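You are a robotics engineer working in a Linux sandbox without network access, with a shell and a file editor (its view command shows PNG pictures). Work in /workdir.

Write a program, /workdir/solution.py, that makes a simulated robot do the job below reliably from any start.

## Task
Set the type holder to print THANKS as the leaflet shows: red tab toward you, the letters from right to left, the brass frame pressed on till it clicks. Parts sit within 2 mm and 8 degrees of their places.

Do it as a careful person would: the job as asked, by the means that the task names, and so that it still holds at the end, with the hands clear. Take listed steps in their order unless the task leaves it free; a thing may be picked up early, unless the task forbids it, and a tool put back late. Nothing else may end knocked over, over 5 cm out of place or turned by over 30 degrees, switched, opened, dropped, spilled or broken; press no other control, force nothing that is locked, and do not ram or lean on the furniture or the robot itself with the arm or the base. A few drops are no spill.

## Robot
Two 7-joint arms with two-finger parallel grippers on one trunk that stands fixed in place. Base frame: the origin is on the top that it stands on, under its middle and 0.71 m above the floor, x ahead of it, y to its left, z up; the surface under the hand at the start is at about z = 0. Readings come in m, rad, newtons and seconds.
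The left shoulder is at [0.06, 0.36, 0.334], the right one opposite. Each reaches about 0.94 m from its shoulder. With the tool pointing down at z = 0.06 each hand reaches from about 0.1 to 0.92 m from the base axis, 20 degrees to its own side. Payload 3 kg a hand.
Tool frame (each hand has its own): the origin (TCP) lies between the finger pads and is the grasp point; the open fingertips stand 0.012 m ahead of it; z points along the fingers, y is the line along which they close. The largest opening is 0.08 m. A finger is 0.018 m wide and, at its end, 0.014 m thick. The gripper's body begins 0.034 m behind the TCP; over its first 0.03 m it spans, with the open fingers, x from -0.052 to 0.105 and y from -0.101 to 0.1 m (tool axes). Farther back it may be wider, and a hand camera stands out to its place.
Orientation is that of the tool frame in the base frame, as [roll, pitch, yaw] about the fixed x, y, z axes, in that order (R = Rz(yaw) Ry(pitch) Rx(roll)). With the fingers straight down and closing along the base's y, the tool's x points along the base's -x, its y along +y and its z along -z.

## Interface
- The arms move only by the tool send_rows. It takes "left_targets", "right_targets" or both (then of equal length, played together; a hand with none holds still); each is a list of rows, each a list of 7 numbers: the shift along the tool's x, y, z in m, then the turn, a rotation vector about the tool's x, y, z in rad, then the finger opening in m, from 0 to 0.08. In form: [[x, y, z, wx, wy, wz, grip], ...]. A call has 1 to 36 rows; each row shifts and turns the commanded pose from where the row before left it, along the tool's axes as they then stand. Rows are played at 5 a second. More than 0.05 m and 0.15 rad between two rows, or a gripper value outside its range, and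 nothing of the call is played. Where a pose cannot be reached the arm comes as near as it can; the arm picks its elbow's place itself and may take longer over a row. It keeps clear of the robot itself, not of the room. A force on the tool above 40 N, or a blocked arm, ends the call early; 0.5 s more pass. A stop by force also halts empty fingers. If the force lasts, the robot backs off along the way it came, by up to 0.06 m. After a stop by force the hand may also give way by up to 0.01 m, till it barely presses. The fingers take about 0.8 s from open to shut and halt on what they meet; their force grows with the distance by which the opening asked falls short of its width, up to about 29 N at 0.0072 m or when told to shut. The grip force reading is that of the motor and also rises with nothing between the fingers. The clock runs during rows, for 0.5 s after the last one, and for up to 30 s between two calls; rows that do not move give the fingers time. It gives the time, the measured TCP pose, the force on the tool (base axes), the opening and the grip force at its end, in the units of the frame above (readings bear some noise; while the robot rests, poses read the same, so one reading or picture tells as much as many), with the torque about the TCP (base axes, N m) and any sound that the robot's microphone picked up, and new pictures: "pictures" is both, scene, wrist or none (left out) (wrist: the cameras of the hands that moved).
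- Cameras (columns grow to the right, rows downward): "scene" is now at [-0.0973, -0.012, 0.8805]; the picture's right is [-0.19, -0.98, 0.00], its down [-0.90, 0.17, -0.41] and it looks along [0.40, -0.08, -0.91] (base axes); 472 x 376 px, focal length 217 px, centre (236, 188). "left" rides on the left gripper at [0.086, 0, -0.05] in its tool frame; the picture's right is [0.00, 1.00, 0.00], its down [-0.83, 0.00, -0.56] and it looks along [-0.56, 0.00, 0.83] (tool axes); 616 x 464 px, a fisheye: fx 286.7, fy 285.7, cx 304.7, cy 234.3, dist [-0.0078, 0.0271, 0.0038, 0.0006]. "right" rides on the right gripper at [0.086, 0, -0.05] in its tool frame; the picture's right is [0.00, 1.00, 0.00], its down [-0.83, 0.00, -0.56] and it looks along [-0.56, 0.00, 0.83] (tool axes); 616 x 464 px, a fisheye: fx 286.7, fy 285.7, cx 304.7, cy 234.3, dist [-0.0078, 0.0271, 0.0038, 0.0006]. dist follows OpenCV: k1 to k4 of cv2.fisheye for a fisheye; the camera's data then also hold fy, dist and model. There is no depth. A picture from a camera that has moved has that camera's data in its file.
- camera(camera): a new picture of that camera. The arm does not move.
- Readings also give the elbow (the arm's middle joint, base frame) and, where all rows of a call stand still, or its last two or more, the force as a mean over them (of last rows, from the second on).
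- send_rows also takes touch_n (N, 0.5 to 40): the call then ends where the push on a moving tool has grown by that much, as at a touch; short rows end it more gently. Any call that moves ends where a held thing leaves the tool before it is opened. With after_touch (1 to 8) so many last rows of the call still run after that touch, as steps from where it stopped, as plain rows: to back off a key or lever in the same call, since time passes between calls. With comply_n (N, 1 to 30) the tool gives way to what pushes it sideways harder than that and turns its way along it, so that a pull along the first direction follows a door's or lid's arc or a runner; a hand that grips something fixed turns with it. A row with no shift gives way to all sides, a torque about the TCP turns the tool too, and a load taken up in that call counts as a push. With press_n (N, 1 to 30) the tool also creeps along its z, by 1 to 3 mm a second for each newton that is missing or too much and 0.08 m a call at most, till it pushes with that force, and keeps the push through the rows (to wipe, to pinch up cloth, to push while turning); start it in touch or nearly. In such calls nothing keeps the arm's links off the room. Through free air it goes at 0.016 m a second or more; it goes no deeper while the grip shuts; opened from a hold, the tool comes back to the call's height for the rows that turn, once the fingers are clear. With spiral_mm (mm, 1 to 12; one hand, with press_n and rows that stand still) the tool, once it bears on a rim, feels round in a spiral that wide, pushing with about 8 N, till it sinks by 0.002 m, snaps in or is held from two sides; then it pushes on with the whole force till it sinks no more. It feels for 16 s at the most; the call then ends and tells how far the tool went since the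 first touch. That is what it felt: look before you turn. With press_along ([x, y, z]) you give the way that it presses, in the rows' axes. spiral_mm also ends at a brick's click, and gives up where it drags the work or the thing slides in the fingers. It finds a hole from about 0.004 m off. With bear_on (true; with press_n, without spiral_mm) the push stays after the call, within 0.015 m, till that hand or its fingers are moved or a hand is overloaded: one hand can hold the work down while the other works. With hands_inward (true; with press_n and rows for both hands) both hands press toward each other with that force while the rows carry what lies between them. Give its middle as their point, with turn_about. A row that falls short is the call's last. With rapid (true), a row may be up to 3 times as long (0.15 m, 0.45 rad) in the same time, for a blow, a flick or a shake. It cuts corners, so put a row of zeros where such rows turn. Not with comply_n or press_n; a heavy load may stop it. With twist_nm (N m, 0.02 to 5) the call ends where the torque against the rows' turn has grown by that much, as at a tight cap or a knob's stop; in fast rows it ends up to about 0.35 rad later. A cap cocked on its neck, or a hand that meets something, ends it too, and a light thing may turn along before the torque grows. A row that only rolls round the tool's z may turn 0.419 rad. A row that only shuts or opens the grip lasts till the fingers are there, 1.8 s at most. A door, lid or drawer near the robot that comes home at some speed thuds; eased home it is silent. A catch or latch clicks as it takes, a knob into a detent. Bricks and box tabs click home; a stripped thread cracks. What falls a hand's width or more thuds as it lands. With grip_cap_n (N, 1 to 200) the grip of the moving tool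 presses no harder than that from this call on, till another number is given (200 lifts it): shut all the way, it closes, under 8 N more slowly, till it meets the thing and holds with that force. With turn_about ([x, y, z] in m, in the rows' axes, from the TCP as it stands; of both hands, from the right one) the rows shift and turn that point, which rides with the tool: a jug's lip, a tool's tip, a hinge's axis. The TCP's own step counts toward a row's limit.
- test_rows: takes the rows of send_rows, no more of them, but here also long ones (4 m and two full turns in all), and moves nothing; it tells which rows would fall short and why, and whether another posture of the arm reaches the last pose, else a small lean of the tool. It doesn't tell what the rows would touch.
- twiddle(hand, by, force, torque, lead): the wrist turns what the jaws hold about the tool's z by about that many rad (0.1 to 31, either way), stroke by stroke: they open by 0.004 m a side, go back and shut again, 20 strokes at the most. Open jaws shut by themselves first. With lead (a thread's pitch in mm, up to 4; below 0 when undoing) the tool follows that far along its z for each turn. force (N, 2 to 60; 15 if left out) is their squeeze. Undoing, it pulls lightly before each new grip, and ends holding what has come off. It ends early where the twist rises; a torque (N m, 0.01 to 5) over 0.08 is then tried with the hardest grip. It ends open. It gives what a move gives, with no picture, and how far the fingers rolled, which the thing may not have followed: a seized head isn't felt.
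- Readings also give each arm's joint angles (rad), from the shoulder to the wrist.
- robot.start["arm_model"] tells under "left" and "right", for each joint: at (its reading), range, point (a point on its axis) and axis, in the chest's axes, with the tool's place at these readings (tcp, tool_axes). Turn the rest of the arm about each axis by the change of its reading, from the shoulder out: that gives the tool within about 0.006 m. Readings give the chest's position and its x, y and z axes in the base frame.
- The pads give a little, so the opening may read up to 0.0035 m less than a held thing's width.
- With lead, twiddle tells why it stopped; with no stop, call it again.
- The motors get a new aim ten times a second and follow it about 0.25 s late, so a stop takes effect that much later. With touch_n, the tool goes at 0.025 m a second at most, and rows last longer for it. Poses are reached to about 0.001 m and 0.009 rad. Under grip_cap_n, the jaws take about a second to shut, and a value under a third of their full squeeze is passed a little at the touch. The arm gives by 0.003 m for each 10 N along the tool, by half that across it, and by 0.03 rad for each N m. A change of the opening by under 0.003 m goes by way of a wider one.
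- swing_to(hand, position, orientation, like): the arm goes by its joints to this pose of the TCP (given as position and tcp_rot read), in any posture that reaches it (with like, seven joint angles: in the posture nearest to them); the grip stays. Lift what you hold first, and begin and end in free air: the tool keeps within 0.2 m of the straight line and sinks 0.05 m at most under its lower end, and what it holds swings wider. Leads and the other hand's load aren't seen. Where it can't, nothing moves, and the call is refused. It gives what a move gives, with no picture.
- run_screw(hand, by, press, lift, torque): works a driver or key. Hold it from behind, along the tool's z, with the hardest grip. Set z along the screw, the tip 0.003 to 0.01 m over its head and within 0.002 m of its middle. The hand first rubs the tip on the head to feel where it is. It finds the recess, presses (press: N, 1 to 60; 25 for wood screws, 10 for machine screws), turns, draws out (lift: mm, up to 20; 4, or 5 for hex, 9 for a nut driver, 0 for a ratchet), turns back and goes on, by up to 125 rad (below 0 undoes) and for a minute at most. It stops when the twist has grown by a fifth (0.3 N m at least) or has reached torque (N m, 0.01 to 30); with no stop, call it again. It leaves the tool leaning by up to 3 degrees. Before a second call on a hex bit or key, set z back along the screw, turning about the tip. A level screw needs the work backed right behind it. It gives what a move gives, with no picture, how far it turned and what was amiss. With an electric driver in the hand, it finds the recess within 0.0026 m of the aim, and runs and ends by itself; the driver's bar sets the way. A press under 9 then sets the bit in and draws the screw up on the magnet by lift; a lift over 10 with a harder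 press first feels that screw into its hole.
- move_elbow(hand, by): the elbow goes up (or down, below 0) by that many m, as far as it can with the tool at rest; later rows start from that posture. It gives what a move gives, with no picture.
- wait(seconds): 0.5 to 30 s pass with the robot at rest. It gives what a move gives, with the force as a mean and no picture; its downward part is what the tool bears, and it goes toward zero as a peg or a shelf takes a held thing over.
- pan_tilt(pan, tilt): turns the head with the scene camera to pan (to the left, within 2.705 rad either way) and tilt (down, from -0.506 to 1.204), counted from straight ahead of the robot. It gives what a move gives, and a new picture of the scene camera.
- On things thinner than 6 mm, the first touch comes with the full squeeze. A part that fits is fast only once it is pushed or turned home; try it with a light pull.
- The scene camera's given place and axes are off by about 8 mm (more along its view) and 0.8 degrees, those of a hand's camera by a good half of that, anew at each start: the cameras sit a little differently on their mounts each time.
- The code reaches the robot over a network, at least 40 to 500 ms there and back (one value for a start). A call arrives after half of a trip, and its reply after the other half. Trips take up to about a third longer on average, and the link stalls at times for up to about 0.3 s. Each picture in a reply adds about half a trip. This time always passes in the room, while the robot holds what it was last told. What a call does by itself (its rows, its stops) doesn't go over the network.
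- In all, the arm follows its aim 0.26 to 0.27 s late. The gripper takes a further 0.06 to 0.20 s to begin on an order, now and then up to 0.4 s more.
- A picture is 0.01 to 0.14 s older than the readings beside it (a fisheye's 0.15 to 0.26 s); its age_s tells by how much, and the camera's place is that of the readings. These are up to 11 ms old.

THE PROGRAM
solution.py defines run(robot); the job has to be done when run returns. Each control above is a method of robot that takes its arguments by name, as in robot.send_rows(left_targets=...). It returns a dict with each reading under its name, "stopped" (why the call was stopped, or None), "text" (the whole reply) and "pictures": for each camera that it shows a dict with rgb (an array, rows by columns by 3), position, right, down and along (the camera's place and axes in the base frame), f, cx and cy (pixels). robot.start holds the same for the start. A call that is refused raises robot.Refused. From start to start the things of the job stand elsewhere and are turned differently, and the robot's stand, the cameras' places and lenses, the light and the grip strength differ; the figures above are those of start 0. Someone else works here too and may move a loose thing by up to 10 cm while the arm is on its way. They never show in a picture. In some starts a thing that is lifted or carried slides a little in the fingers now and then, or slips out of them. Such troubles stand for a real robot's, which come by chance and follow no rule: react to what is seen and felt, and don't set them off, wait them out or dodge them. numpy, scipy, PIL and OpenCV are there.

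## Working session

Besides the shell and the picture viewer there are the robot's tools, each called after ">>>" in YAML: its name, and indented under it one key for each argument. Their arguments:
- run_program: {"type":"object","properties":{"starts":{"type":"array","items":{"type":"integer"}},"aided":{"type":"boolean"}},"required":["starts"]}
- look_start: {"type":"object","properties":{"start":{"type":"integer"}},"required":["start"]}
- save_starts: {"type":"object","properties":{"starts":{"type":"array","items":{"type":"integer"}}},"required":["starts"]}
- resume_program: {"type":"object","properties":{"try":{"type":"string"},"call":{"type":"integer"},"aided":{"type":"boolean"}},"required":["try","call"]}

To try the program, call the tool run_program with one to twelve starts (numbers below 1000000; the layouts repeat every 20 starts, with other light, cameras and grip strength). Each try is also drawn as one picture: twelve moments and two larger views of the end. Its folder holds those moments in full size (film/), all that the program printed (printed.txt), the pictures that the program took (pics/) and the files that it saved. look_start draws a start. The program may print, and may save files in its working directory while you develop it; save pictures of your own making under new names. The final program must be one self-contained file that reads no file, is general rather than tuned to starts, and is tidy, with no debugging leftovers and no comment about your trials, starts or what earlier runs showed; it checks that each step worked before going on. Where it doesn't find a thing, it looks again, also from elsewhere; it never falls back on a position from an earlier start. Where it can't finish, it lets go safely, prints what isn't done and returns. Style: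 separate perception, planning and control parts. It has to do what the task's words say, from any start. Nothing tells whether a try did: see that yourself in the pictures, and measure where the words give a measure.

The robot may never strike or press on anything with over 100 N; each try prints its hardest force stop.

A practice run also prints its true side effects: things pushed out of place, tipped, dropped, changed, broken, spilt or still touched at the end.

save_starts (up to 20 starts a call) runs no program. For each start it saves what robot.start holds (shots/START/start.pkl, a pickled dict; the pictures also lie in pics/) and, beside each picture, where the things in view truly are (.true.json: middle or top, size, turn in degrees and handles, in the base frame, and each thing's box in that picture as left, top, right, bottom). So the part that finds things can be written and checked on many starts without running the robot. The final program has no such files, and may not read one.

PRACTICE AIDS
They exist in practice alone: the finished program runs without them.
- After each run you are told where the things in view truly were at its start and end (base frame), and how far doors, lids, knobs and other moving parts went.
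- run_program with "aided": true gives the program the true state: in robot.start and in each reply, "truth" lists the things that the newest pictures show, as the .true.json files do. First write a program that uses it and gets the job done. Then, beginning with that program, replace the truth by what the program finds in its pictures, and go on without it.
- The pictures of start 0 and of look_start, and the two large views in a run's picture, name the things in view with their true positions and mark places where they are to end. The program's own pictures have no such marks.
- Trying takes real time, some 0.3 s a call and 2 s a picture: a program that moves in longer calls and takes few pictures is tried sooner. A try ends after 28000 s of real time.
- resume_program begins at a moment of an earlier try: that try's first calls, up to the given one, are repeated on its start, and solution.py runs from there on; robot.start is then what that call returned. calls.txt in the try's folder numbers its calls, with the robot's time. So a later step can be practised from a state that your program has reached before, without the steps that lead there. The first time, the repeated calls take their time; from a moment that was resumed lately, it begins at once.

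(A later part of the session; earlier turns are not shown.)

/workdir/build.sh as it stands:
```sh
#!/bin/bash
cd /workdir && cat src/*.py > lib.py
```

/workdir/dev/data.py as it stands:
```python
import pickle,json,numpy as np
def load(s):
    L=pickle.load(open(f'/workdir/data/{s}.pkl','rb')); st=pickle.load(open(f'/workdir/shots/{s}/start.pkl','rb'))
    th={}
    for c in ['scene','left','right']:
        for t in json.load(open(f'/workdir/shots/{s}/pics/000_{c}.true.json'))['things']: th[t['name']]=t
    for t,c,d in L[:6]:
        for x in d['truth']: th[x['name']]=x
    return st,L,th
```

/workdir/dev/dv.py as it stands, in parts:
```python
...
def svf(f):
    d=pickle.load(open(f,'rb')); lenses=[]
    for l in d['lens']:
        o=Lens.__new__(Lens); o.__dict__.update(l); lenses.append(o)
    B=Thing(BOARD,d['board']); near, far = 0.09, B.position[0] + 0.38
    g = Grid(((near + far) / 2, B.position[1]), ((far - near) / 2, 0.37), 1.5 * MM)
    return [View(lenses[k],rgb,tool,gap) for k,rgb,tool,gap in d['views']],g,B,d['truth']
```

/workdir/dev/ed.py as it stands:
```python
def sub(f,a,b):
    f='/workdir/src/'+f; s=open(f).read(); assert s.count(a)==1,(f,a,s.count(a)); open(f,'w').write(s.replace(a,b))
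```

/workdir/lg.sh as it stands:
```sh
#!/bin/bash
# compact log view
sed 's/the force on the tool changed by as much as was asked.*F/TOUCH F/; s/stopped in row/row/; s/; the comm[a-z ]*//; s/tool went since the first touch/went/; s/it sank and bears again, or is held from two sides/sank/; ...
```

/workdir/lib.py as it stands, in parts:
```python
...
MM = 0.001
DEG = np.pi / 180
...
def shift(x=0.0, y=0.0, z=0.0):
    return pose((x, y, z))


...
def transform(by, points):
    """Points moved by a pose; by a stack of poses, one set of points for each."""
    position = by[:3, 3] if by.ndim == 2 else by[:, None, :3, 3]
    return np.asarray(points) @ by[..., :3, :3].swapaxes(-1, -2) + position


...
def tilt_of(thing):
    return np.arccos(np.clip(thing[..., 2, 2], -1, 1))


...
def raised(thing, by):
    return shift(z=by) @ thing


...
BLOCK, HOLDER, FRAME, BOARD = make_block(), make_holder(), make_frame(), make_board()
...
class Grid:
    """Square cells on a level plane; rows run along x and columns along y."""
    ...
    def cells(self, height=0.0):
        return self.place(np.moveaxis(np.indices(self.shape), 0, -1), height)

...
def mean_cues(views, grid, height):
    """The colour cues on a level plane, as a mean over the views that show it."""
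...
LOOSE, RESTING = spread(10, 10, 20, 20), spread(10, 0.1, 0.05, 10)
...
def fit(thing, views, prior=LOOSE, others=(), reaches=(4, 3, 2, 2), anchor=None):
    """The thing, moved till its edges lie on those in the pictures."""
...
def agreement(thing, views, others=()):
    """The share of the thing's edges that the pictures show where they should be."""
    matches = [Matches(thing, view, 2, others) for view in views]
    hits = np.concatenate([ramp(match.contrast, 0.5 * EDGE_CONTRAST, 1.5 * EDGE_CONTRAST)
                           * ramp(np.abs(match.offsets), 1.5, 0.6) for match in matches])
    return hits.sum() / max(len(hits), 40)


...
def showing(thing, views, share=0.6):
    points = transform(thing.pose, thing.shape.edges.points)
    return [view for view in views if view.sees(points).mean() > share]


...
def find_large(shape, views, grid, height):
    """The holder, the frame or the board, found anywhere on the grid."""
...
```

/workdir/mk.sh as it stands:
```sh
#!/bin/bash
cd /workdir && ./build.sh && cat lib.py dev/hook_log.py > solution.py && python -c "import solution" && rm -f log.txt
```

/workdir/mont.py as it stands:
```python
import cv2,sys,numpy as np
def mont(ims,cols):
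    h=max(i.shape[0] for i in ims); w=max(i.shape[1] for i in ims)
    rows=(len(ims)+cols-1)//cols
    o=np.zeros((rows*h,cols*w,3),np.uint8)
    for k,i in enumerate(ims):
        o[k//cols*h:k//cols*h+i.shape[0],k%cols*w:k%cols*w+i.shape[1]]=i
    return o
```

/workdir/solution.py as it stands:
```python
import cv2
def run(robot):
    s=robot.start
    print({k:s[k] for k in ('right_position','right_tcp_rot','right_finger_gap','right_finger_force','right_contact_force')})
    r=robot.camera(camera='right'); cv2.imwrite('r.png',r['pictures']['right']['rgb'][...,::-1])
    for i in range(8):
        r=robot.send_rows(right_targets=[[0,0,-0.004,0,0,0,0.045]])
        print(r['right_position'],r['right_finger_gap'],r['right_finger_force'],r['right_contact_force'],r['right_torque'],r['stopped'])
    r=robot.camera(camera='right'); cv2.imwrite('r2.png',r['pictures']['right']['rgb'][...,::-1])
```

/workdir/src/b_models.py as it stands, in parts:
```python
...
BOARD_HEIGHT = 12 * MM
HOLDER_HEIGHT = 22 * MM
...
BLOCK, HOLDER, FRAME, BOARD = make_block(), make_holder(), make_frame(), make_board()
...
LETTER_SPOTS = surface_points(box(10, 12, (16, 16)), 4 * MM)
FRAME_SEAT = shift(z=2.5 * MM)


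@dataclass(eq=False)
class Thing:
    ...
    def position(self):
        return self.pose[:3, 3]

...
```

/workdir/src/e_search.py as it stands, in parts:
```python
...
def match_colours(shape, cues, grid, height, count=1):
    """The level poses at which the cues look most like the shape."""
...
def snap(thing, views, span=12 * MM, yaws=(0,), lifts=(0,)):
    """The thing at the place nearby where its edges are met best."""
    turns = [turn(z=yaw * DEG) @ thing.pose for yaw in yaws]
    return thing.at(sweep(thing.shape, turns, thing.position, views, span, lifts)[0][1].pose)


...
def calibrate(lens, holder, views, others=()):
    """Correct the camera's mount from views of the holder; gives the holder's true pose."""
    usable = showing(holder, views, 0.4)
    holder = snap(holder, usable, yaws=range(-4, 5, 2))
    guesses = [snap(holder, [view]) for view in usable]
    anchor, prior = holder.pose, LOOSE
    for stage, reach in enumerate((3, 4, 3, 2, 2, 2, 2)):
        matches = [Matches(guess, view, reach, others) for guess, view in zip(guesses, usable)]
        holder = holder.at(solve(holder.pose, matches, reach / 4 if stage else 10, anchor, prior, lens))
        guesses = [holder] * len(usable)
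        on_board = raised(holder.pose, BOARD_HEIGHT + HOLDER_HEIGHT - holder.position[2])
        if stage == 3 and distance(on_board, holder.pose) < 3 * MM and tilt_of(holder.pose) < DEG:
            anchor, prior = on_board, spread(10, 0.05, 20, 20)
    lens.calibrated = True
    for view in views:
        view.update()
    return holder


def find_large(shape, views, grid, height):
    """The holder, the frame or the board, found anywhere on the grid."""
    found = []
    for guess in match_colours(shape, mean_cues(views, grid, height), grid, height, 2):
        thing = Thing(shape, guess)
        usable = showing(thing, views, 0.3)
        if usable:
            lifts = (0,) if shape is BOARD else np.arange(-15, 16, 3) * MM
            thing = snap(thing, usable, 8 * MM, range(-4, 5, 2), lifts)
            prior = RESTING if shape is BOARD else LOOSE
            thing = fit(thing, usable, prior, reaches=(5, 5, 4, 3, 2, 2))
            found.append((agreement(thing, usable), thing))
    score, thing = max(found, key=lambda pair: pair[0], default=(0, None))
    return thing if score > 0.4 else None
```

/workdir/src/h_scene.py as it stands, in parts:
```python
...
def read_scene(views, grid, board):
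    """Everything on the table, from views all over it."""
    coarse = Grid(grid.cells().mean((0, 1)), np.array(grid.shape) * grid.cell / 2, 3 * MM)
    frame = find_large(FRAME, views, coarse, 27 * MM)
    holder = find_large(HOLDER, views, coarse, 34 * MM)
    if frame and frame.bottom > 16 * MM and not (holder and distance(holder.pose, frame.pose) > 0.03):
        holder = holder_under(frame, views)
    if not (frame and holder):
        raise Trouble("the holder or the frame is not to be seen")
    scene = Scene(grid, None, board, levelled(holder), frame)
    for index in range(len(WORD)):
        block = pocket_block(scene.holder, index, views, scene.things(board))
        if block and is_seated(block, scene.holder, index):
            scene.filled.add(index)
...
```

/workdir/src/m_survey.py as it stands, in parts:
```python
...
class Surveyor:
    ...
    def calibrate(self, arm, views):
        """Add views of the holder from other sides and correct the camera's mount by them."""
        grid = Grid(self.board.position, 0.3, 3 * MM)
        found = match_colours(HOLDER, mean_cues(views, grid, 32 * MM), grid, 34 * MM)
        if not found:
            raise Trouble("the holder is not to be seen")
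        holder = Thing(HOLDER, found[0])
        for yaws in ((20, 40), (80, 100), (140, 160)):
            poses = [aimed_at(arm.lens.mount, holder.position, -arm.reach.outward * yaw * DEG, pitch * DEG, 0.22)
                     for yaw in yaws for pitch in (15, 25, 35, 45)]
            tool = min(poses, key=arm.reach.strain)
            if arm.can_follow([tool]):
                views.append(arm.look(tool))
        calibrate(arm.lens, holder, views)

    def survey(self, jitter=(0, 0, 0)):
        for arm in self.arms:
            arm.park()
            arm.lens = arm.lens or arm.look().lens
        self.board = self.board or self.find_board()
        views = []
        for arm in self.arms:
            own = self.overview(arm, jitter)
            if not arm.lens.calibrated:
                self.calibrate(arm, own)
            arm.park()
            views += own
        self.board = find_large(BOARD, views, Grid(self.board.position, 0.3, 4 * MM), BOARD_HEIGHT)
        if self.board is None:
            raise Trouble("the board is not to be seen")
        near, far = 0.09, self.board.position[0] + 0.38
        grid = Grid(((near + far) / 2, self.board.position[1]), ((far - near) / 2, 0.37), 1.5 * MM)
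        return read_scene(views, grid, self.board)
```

>>> resume_program:
  try: "021_start39"
  call: 198
  aided: true

```text
start 39: the program ran to its end; ended at 385 s after 10 calls; force stops 0; side effects: none; picture: runs/025_start39/film.png
truly, at the start (base frame, m): type holder middle [0.287, 0.001, 0.023], turned -88.0 degrees; letter t block middle [0.273, -0.129, 0.026], turned 149.0 degrees; letter h block middle [0.518, -0.113, 0.014], turned 45.0 degrees; letter a block middle [0.402, -0.14, 0.014], turned -100.0 degrees; letter n block middle [0.27, 0.119, 0.026], turned -147.0 degrees; letter k block middle [0.522, 0.0, 0.014], turned -131.0 degrees; letter s block middle [0.408, 0.117, 0.026], turned -27.0 degrees; brass frame middle [0.216, -0.001, 0.02], turned -88.0 degrees; phone stand middle [0.452, -0.223, 0.037], turned -114.0 degrees; flask lid middle [0.767, -0.138, 0.147], turned -90.0 degrees; letter l block middle [0.436, -0.025, 0.026], turned -88.0 degrees; vacuum flask middle [0.767, -0.138, 0.073], turned -90.0 degrees; remote control middle [0.729, -0.192, 0.007], turned -99.0 degrees; stamp leaflet middle [0.667, 0.132, 0.133], turned -92.0 degrees; letter e block middle [0.372, 0.033, 0.026], turned -88.0 degrees; frosted glass bowl middle [0.743, -0.32, 0.021], turned -90.0 degrees
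truly, at the end (base frame, m): type holder middle [0.286, 0.002, 0.023], turned -89.0 degrees; letter t block middle [0.292, -0.057, 0.036], turned -89.0 degrees; letter h block middle [0.292, -0.033, 0.036], turned 91.0 degrees; letter a block middle [0.291, -0.01, 0.036], turned -90.0 degrees; letter n block middle [0.291, 0.014, 0.036], turned 91.0 degrees; letter k block middle [0.29, 0.037, 0.036], turned -89.0 degrees; letter s block middle [0.29, 0.06, 0.036], turned -89.0 degrees; brass frame middle [0.219, -0.001, 0.02], turned -89.0 degrees; stamp work board middle [0.327, 0.002, 0.006], turned -89.0 degrees; letter e block middle [0.371, 0.033, 0.026], turned -89.0 degrees; letter l block middle [0.436, -0.025, 0.026], turned -89.0 degrees; rollerball cap middle [0.304, 0.208, 0.005], turned 12.0 degrees; frosted gel pen cap middle [0.369, 0.187, 0.004], turned -102.0 degrees; brush pen cap middle [0.271, 0.236, 0.005], turned -138.0 degrees; clipped twin-tip pen cap middle [0.313, 0.222, 0.005], turned -158.0 degrees; thick marker cap middle [0.342, 0.212, 0.007], turned -125.0 degrees
{'right_position': [0.2155, -0.0009, 0.0321], 'right_tcp_rot': [-3.135, 0.002, -1.548], 'right_finger_gap': 0.054, 'right_finger_force': 37.8, 'right_contact_force': [-0.8, -0.8, 0.8]}
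[0.2155, -0.0008, 0.0343] 0.054 37.7 [0.3, -0.3, -2.5] [0.03, -0.02, -0.01] None
[0.2164, 0.0003, 0.0394] 0.054 38.6 [-0.6, -0.5, -2.1] [0.03, -0.04, 0.01] None
[0.2167, -0.0007, 0.0442] 0.054 38.3 [1.0, 1.3, -2.1] [-0.01, -0.05, -0.02] None
[0.2156, -0.0009, 0.0483] 0.054 38.2 [0.2, -0.6, -2.1] [-0.02, 0.04, 0.05] None
[0.2155, -0.0011, 0.0525] 0.054 38.4 [0.4, 0.4, -2.0] [0.0, 0.0, -0.03] None
[0.2152, 0.0002, 0.0564] 0.054 38.4 [-0.1, 0.7, -2.1] [-0.01, 0.01, 0.0] None
[0.2161, -0.0001, 0.0605] 0.054 38.3 [-0.1, 0.4, -1.4] [-0.01, 0.0, -0.01] None
[0.2155, -0.0002, 0.0647] 0.0449 0.2 [-0.3, -0.6, 0.3] [-0.04, 0.0, 0.0] None
```

```bash
cd /workdir && ./lg.sh 021_start39 150 | grep -E "held [0-9]"; echo; for r in runs/01[678]_* runs/021_*; do echo $(basename $r) $(grep -E "held [0-9].*brass" $r/log.txt | cut -c1-90 | sed 's/.*held//'); done; python - <<'E'
import cv2,numpy as np
a=cv2.imread('/workdir/runs/025_start39/r.png'); b=cv2.imread('/workdir/runs/025_start39/r2.png')
cv2.imwrite('/workdir/v/a.png',np.hstack([a,b]))
E
```

```text
[65 136s]   v2 held 0.86 [-0.5,0.1,-0.2] [0,1.9,0] gap 19.1 truth letter t [0,-0.8,0] tilt 1
[85 174s]   v6 held 0.89 [0,0.1,-0.3] [-0.1,-0.1,0.1] gap 19.1 truth letter h [-0.4,0.3,-0.1] tilt 1
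[106 214s]   v10 held 0.84 [-0.4,0.2,-0.6] [0,1.4,0] gap 19.2 truth letter a [0.4,-1.3,0.7] tilt 1
[128 257s]   v14 held 0.92 [0.4,0.1,2.9] [0,-1.0,0] gap 19.1 truth letter n [-0.3,1.1,0.1] tilt 0
[166 322s]   v20 held 0.89 [0.1,0.1,-0.9] [0,-0.3,0] gap 19.0 truth letter k [-0.2,0.1,0.3] tilt 0
[185 354s]   v24 held 0.92 [0.3,0,-0.6] [0,-1.1,0] gap 19.2 truth letter s [0.2,-0.5,0.9] tilt 0
[490 964s]   v35 held 0.87 [-0.2,0.1,0.4] [0,0.6,0.1] gap 53.5 truth brass fr [0.2,0.5,0.2] tilt 1

016_start0 0.80 [-0.3, 0.2, -0.2] [0.0, 0.2, 0.2] gap 53.9 truth brass fr [0.9,
017_start11 0.83 [0.5, -0.2, -0.9] [-0.1, -0.2, -0.0] gap 53.8 truth brass fr [0
017_start12 0.74 [-0.1, -0.0, 1.1] [-0.0, -0.8, -0.1] gap 53.9 truth brass fr [-
017_start16 0.89 [-0.1, 0.1, -0.8] [-0.0, -0.1, 0.2] gap 53.6 truth brass fr [-
017_start3 0.79 [-0.2, 0.1, -0.2] [0.0, 0.3, 0.2] gap 53.7 truth brass fr [0.1,
018_start1 0.85 [0.0, 0.0, -0.3] [0.0, -0.1, 0.1] gap 53.8 truth brass fr [-0.0
018_start13 0.75 [0.2, 0.3, -0.4] [0.0, -0.4, 0.2] gap 53.8 truth brass fr [-0.2
018_start17 0.69 [-0.8, 0.4, -0.0] [-0.0, -0.2, 0.3] gap 53.9 truth brass fr [-0
018_start2 0.86 [0.4, 0.2, 0.4] [-0.1, 0.1, 0.0] gap 53.8 truth brass fr [-0.4,
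018_start5 0.78 [0.1, 0.3, 0.0] [-0.0, -0.2, -0.1] gap 53.6 truth brass fr [0.
018_start9 0.80 [-0.0, 0.0, -0.3] [-0.1, 0.0, -0.0] gap 53.6 truth brass fr [-0
021_start24
021_start26 0.80 [-0.4, 0.1, 0.1] [-0.1, -0.1, 0.0] gap 53.9 truth brass fr [0.3
021_start27 0.67 [0.0, 0.4, -0.2] [-0.1, -0.1, 0.0] gap 53.7 truth brass fr [-0.
021_start28 0.80 [0.3, 0.3, -0.3] [0.1, 0.1, 0.0] gap 53.7 truth brass fr [0.5,
021_start30 0.81 [0.5, 0.5, -1.6] [-0.0, -0.1, 0.0] gap 53.8 truth brass fr [1.1
021_start34 0.78 [0.3, -0.0, 0.0] [-0.1, -0.1, -0.0] gap 53.4 truth brass fr [0.
021_start35 0.80 [-0.4, -0.2, 0.0] [0.0, 0.1, -0.1] gap 53.8 truth brass fr [-0.
021_start38 0.80 [0.2, 0.5, -0.7] [-0.0, -0.3, -0.1] gap 53.9 truth brass fr [-0
021_start39 0.87 [-0.2, 0.1, 0.4] [-0.0, 0.6, 0.1] gap 53.5 truth brass fr [0.2,
```

View /workdir/v/a.png

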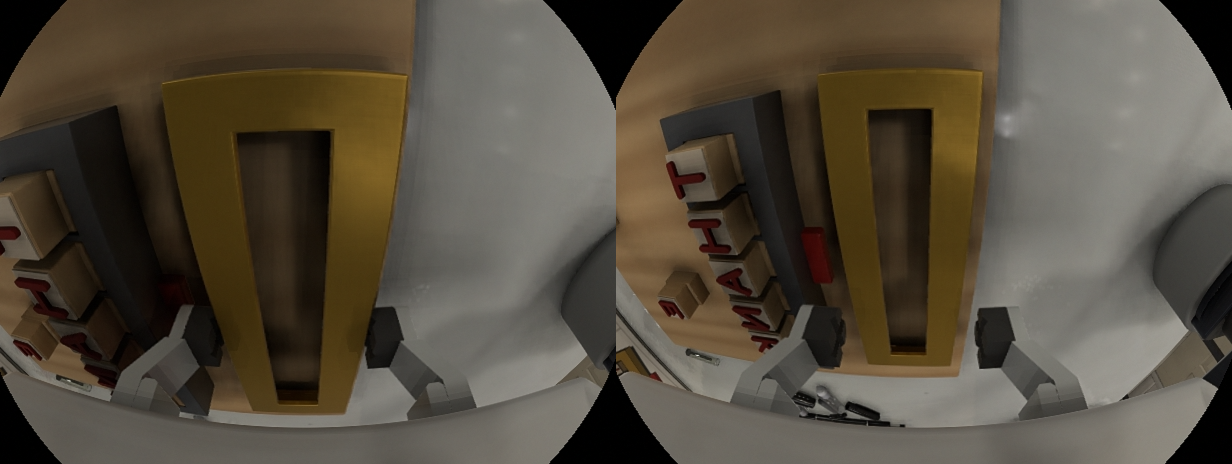

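```bash
cd /workdir && export OMP_NUM_THREADS=1 && cat > dev/t15.py <<'E'
from dv import *
files=sorted(glob.glob('/workdir/runs/01[678]_*/sv*.pkl')+glob.glob('/workdir/runs/021_*/sv*.pkl'))
files=[f for f in files if not ('start24' in f and not f.endswith(('sv.pkl','sv2.pkl','sv3.pkl','sv4.pkl','sv5.pkl')))]
k=int(sys.argv[1])
for f in files[k::2]:
    V,grid,B,tr=svf(f)
    coarse = Grid(grid.cells().mean((0, 1)), np.array(grid.shape) * grid.cell / 2, 3 * MM)
    t=tr.get('type holder'); t0=time.time()
    H=find_large(HOLDER,V,coarse,34*MM)
    if H is None: print(f[14:],'NONE'); continue
    e=(transform(H.pose,[0,-.005,-.011])-t['centre'])*1e3
    n=sum(1 for x in tr.values() if 'letter' in x['name'] and abs(x['centre'][2]-.036)<.002)
    print(f[14:],'n',n,e.round(1),'tilt %.1f'%(tilt_of(H.pose)/DEG),'agr %.2f'%agreement(H,showing(H,V,.3)),'t%.1f'%(time.time()-t0),'<<<<' if np.abs(e).max()>2 or tilt_of(H.pose)>1.5*DEG else '',flush=True)
E
cd dev; (python t15.py 0 > /tmp/h0.txt &  python t15.py 1 > /tmp/h1.txt; wait); cat /tmp/h0.txt /tmp/h1.txt | sort | awk '{print}' | grep -E "n [3-6]|<<|NONE"; cat /tmp/h0.txt /tmp/h1.txt | wc -l
```

```text
016_start0/sv4.pkl n 6 [-0.5 -0.1 -0.1] tilt 0.7 agr 0.56 t1.0 
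017_start11/sv2.pkl n 3 [-0.4  0.4 -0.2] tilt 0.5 agr 0.76 t1.1 
017_start11/sv3.pkl n 3 [-0.3  0.5 -0.4] tilt 0.9 agr 0.78 t1.3 
017_start11/sv4.pkl NONE
017_start12/sv2.pkl n 5 [-0.4 -0.1 -0.5] tilt 0.6 agr 0.55 t1.4 
017_start3/sv4.pkl n 4 [ 0.4 -0.6 -0.2] tilt 0.5 agr 0.69 t1.0 
017_start3/sv5.pkl n 4 [ 0.4 -0.6 -0.1] tilt 0.9 agr 0.69 t1.0 
018_start1/sv2.pkl n 3 [ 0.5  0.1 -0.3] tilt 0.8 agr 0.76 t1.0 
018_start1/sv3.pkl n 4 [ 0.7 -0.1 -0.4] tilt 0.6 agr 0.73 t1.0 
018_start1/sv4.pkl n 4 [0.8 0.  0.1] tilt 0.4 agr 0.72 t1.0 
018_start17/sv2.pkl n 3 [-0.7 -0.4  0.1] tilt 0.4 agr 0.78 t1.1 
018_start2/sv2.pkl n 4 [-0.4 -0.7 -0.9] tilt 0.8 agr 0.64 t1.4 
018_start2/sv3.pkl n 4 [-0.1 -0.6 -0.5] tilt 0.9 agr 0.65 t1.0 
021_start24/sv2.pkl n 6 [-0.3  0.2 -0.1] tilt 0.8 agr 0.58 t1.0 
021_start24/sv3.pkl n 6 [ 0.   0.2 -0.1] tilt 1.2 agr 0.58 t1.1 
021_start24/sv4.pkl n 6 [ 0.   0.1 -0.2] tilt 0.8 agr 0.60 t1.2 
021_start24/sv5.pkl n 6 [0.2 0.  0.1] tilt 1.0 agr 0.60 t1.2 
021_start30/sv3.pkl n 5 [ 0.4 -0.3 -0.6] tilt 0.5 agr 0.58 t1.0 
021_start38/sv2.pkl n 5 [ 0.4  0.2 -0.6] tilt 0.6 agr 0.63 t1.1 
021_start39/sv2.pkl n 6 [-0.3 -0.5 -0.2] tilt 0.3 agr 0.55 t1.0 
021_start39/sv3.pkl n 6 [-1.5 -3.8 14.4] tilt 2.2 agr 0.46 t1.1 <<<<
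021_start39/sv4.pkl n 6 [-0.2 -3.8 14.6] tilt 5.8 agr 0.47 t0.9 <<<<
021_start39/sv5.pkl n 6 [-1.  -0.6  3.8] tilt 5.5 agr 0.49 t1.1 <<<<
021_start39/sv6.pkl n 6 [-0.2 -0.5  0.2] tilt 0.3 agr 0.55 t1.1 
021_start39/sv7.pkl n 6 [-0.1 -0.4  0.1] tilt 0.4 agr 0.55 t1.0 
021_start39/sv8.pkl n 6 [-0.3 -0.3 -0.2] tilt 0.2 agr 0.53 t1.2 
62
```

```bash
cd /workdir && export OMP_NUM_THREADS=1 && python - <<'E'
import sys; sys.path.insert(0,'dev')
from ed import sub
sub('e_search.py','''def find_large(shape, views, grid, height):
    """The holder, the frame or the board, found anywhere on the grid."""
    found = []
''','''def find_large(shape, views, grid):
    """The holder, the frame or the board, found anywhere on the grid; most likely it lies as usual."""
    height, found = USUAL_HEIGHT[shape], []
    lies = [(1.0, RESTING, (0,))] + [(0.9, LOOSE, np.arange(-15, 16, 3) * MM)] * (shape is not BOARD)
''')
sub('e_search.py','''        if usable:
            lifts = (0,) if shape is BOARD else np.arange(-15, 16, 3) * MM
            thing = snap(thing, usable, 8 * MM, range(-4, 5, 2), lifts)
            prior = RESTING if shape is BOARD else LOOSE
            thing = fit(thing, usable, prior, reaches=(5, 5, 4, 3, 2, 2))
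            found.append((agreement(thing, usable), thing))
''','''        for likelihood, prior, lifts in lies if usable else ():
            near = snap(thing, usable, 8 * MM, range(-4, 5, 2), lifts)
            fitted = fit(near, usable, prior, reaches=(5, 5, 4, 3, 2, 2))
            floats = fitted.bottom > BOARD_HEIGHT + 3 * MM and shape is HOLDER
            found.append((likelihood * agreement(fitted, usable) * (not floats), fitted))
''')
sub('e_search.py','return thing if score > 0.4 else None','return thing if score > 0.38 else None')
sub('e_search.py','on_board = raised(holder.pose, BOARD_HEIGHT + HOLDER_HEIGHT - holder.position[2])','on_board = raised(holder.pose, USUAL_HEIGHT[HOLDER] - holder.position[2])')
sub('b_models.py','FRAME_SEAT = shift(z=2.5 * MM)\n','''FRAME_SEAT = shift(z=2.5 * MM)
USUAL_HEIGHT = {BOARD: BOARD_HEIGHT, HOLDER: BOARD_HEIGHT + HOLDER_HEIGHT, FRAME: BOARD_HEIGHT + 14.5 * MM}
''')
sub('h_scene.py','''    frame = find_large(FRAME, views, coarse, 27 * MM)
    holder = find_large(HOLDER, views, coarse, 34 * MM)
''','''    frame, holder = (find_large(shape, views, coarse) for shape in (FRAME, HOLDER))
''')
sub('m_survey.py','Grid(self.board.position, 0.3, 4 * MM), BOARD_HEIGHT)','Grid(self.board.position, 0.3, 4 * MM))')
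sub('m_survey.py','''        grid = Grid(self.board.position, 0.3, 3 * MM)
        found = match_colours(HOLDER, mean_cues(views, grid, 32 * MM), grid, 34 * MM)
''','''        grid, height = Grid(self.board.position, 0.3, 3 * MM), USUAL_HEIGHT[HOLDER]
        found = match_colours(HOLDER, mean_cues(views, grid, height - 2 * MM), grid, height)
''')
E
./build.sh; cat > dev/t15.py <<'E'
from dv import *
files=sorted(glob.glob('/workdir/runs/01[678]_*/sv*.pkl')+glob.glob('/workdir/runs/021_*/sv*.pkl'))
files=[f for f in files if not ('start24' in f and not f.endswith(('sv.pkl','sv2.pkl','sv3.pkl','sv4.pkl','sv5.pkl')))]
k=int(sys.argv[1])
for f in files[k::2]:
    V,grid,B,tr=svf(f)
    coarse = Grid(grid.cells().mean((0, 1)), np.array(grid.shape) * grid.cell / 2, 3 * MM)
    n=sum(1 for x in tr.values() if 'letter' in x['name'] and abs(x['centre'][2]-.036)<.002); line=f'{f[14:]} n {n}'
    for S,name,c in ((HOLDER,'type holder',[0,-.005,-.011]),(FRAME,'brass frame',[0,0,-.007])):
        t=tr.get(name); H=find_large(S,V,coarse)
        if H is None: line+=' NONE'; continue
        e=(transform(H.pose,c)-t['centre'])*1e3
        line+=' | %s tilt %.1f/%s agr %.2f %s'%(e.round(1),tilt_of(H.pose)/DEG,t.get('tilt'),agreement(H,showing(H,V,.3)),'<<<<' if np.abs(e).max()>1.5 or tilt_of(H.pose)>.3*DEG or t.get('tilt') else '')
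    print(line,flush=True)
E
cd dev; (python t15.py 0 > /tmp/h0.txt &  python t15.py 1 > /tmp/h1.txt; wait); cat /tmp/h0.txt /tmp/h1.txt | sort | awk '{print}' | grep -E "n [5-6]|<<|NONE"; cat /tmp/h0.txt /tmp/h1.txt | wc -l
```

```text
016_start0/sv4.pkl n 6 | [-0.6 -0.1 -0. ] tilt 0.0/0 agr 0.56  | [ 0.1  0.4 -0.5] tilt 0.0/0 agr 0.93 
017_start11/sv4.pkl n 6 NONE | [ 0.3  0.3 -0.8] tilt 0.9/0 agr 0.87 <<<<
017_start12/sv2.pkl n 5 | [-0.5 -0.1 -0. ] tilt 0.0/0 agr 0.55  | [-0.3 -0.  -0.4] tilt 0.0/0 agr 0.93 
018_start17/sv.pkl n 0 | [-0.1 -0.1 -0. ] tilt 0.0/0 agr 0.98  | [-0.7  0.1  0.1] tilt 12.3/12 agr 0.96 <<<<
018_start17/sv2.pkl n 3 | [-0.7 -0.4  0. ] tilt 0.0/0 agr 0.78  | [0.3 0.3 0.7] tilt 12.5/12 agr 0.95 <<<<
021_start24/sv2.pkl n 6 | [-0.4  0.2 -0. ] tilt 0.0/0 agr 0.58  | [-0.3  0.  -0.5] tilt 0.0/0 agr 0.95 
021_start24/sv3.pkl n 6 | [-0.2  0.2 -0. ] tilt 0.0/0 agr 0.58  | [-0.3  0.2 -0.5] tilt 0.0/0 agr 0.92 
021_start24/sv4.pkl n 6 | [-0.1  0.1 -0. ] tilt 0.0/0 agr 0.60  | [-0.3 -0.  -0.5] tilt 0.0/0 agr 0.94 
021_start24/sv5.pkl n 6 | [0.  0.1 0. ] tilt 0.0/0 agr 0.60  | [-0.3  0.2 -0.5] tilt 0.0/0 agr 0.93 
021_start30/sv3.pkl n 5 | [ 0.4 -0.4 -0.1] tilt 0.0/0 agr 0.58  | [-0.1 -0.3 -0.6] tilt 0.0/0 agr 0.90 
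021_start38/sv2.pkl n 5 | [ 0.3  0.2 -0.1] tilt 0.0/0 agr 0.62  | [-0.1  0.4 -0.5] tilt 0.0/0 agr 0.94 
021_start39/sv2.pkl n 6 | [-0.3 -0.5 -0. ] tilt 0.0/0 agr 0.55  | [-0.6 -0.  -0.5] tilt 0.0/0 agr 0.94 
021_start39/sv3.pkl n 6 | [-0.2 -0.5  0. ] tilt 0.0/0 agr 0.56  | [-0.7  0.5 -0.5] tilt 0.0/0 agr 0.87 
021_start39/sv4.pkl n 6 | [-0.  -0.5  0. ] tilt 0.0/0 agr 0.57  | [-0.5  0.3 -0.5] tilt 0.0/0 agr 0.90 
021_start39/sv5.pkl n 6 | [-0.1 -0.7  0. ] tilt 0.0/0 agr 0.56  | [-0.6  0.3 -0.5] tilt 0.0/0 agr 0.89 
021_start39/sv6.pkl n 6 | [-0.3 -0.5  0. ] tilt 0.0/0 agr 0.55  | [-0.6  0.4 -0.4] tilt 0.0/0 agr 0.92 
021_start39/sv7.pkl n 6 | [-0.2 -0.4  0. ] tilt 0.0/0 agr 0.56  | [-0.6 -0.4 -0.4] tilt 0.0/0 agr 0.92 
021_start39/sv8.pkl n 6 | [-0.3 -0.3 -0. ] tilt 0.0/0 agr 0.52  | [-0.5  0.2 -0.5] tilt 0.0/0 agr 0.93 
62
```

```bash
cd /workdir && for s in 27 30 35; do echo == $s; ./lg.sh 021_start$s 190 | grep -v "test:" | grep -B3 -A2 -E "TROUBLE" | grep -v "^--"; done
```

```text
== 27
[56 97s] PLAN block T tilt0 right c0.7 w20/32 y161p-0>y-0p0 SEAT
[58 130s]   v1 again block 0.85 [-0.4,0.8,0] [0,0,-1.0] truth letter t [-0.8,0.1,0] tilt 0
[66 144s]   >> row 2 (right hand): the held thing left the toolF [[0.3,0.6,-0.2]]
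[66 144s] TROUBLE the block is not held as it should be
[97 198s] SCENE filled set() holder [249.8,59.9,33.7] -90.0 frame [172.8,59.9,26.3] None@453,47,10t89 None@251,10,44t91 None@223,-99,13t102 E@330,90,24t0 L@393,30,24t0 H@444,-88,12t0 S@472,-
[100 221s]   v2 again block 0.81 [0,-0.1,-0.4] [0.9,1.3,-0.9] truth letter k [-0.4,-0.1,-0.2] tilt 90
[187 391s]   READ None -> A
[188 391s] PLAN block A tilt103 left c0.1 w20/32 y-108p3>y-75p3 lean0 rest103 at [404.2,-30.1]
[190 403s]   v17 again block 0.88 [-0.4,-0.2,1.0] [0.8,-1.2,-0.1] truth letter a [0.3,-0.5,0.2] tilt 103
[194 408s] TROUBLE the block is not held as it should be
[225 463s] SCENE filled {0,1} holder [250.1,60.0,33.7] -90.1 frame [172.9,59.8,26.1] None@453,47,10t90 None@224,-92,13t102 E@330,90,24t0 L@393,30,24t0 N@407,90,24t0 S@472,-13,12t0
[228 500s]   v18 again block 0.72 [0,-0.4,-0.6] [0.5,0.5,-0.9] truth letter k [-0.5,-0.2,-0.1] tilt 90
[228 500s]   READ None -> K
[231 505s] TROUBLE the block is not where it was
[231 505s]   v19 again block FAILED truth letter a [-93.1,8.8,0.5] tilt 103
[232 505s] PLAN block None tilt102 left c2.2 w20/35 y-107p2>y-195p3 lean0 rest103 at [359.3,-44.9]
[234 519s] TROUBLE the block is not where it was
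[234 519s]   v20 again block FAILED truth letter a [-93.1,8.8,0.5] tilt 103
[263 573s] SCENE filled {0,1} holder [249.8,59.8,33.7] -90.0 frame [172.6,59.8,26.3] None@453,47,10t90 None@316,-102,13t102 E@330,90,24t0 N@407,90,24t0 L@393,30,24t0 S@472,-13,12t0
== 30
[56 86s] PLAN block T tilt0 right c0.7 w20/32 y46p-5>y180p-5 SEAT
[58 122s]   v1 again block 0.76 [-0.3,-0.2,0] [0,0,-0.2] truth letter t [0.3,0.1,0] tilt 0
[64 132s]   >> row 19 (right hand): the held thing left the toolF [[0.7,-0.2,0.8]]
[64 132s] TROUBLE the right hand did not get there (row 19 (right hand): the held thing left the tool)
[95 183s] SCENE filled set() holder [299.9,-40.0,33.8] -89.9 frame [222.9,-40.1,26.4] E@380,-10,24t0 N@504,76,12t0 A@444,99,23t13 K@514,-9,12t0 H@386,-117,24t0 L@443,-70,24t0 S@274,-152,24t0
[96 183s] PLAN block T tilt0 left c0.6 w20/32 y-133p0>y-90p0 SEAT
[213 393s]   pocket 4 ('K',(1.5))
[214 393s] PLAN block S tilt0 left c0.7 w20/32 y-147p-0>y-91p0 SEAT
[216 397s]   v24 again block 0.82 [0.4,0.3,0] [0,0,0.8] truth letter s [-0.2,-0.6,0] tilt 0
[223 404s] TROUBLE the block is not held as it should be
[254 456s] SCENE filled {0,1,2,3,4} holder [299.3,-40.4,33.4] -90.5 frame [222.6,-40.3,25.4] E@380,-10,24t0 L@443,-70,24t0 S@273,-153,24t0
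[255 456s] PLAN block S tilt0 left c0.7 w20/32 y-147p-0>y-90p0 SEAT
== 35
[89 196s]   >> row 10 (left hand): TOUCH F [[-0.1,0.6,1.2]]
[92 200s]   v5 again block 0.78 [1.1,0,-0.2] [-0.7,-1.0,-0.2] truth letter t [0.2,-0.1,0] tilt 103
[95 209s] PLAN block T tilt102 right c1.6 w20/32 y119p-27>y105p47 lean28 rest0 at [454.4,-15.2]
[97 214s] TROUBLE the block is not where it was
[97 214s]   v6 again block FAILED truth letter t [0.2,-58.1,0] tilt 103
[125 265s] SCENE filled set() holder [299.8,-90.0,34.3] -90.1 frame [222.8,-90.0,26.4] None@395,-106,25t103 E@380,-57,24t11 A@501,-78,12t0 K@522,-152,12t0 N@385,59,12t0 L@443,-120,24t0 S@357
```

```bash
cd /workdir && ./mk.sh && rm -rf runs/00* runs/01[0-5]_*/pics && df -h /workdir | tail -1
```

```text
/dev/vda        252G  4.2G   77G   6% /
```

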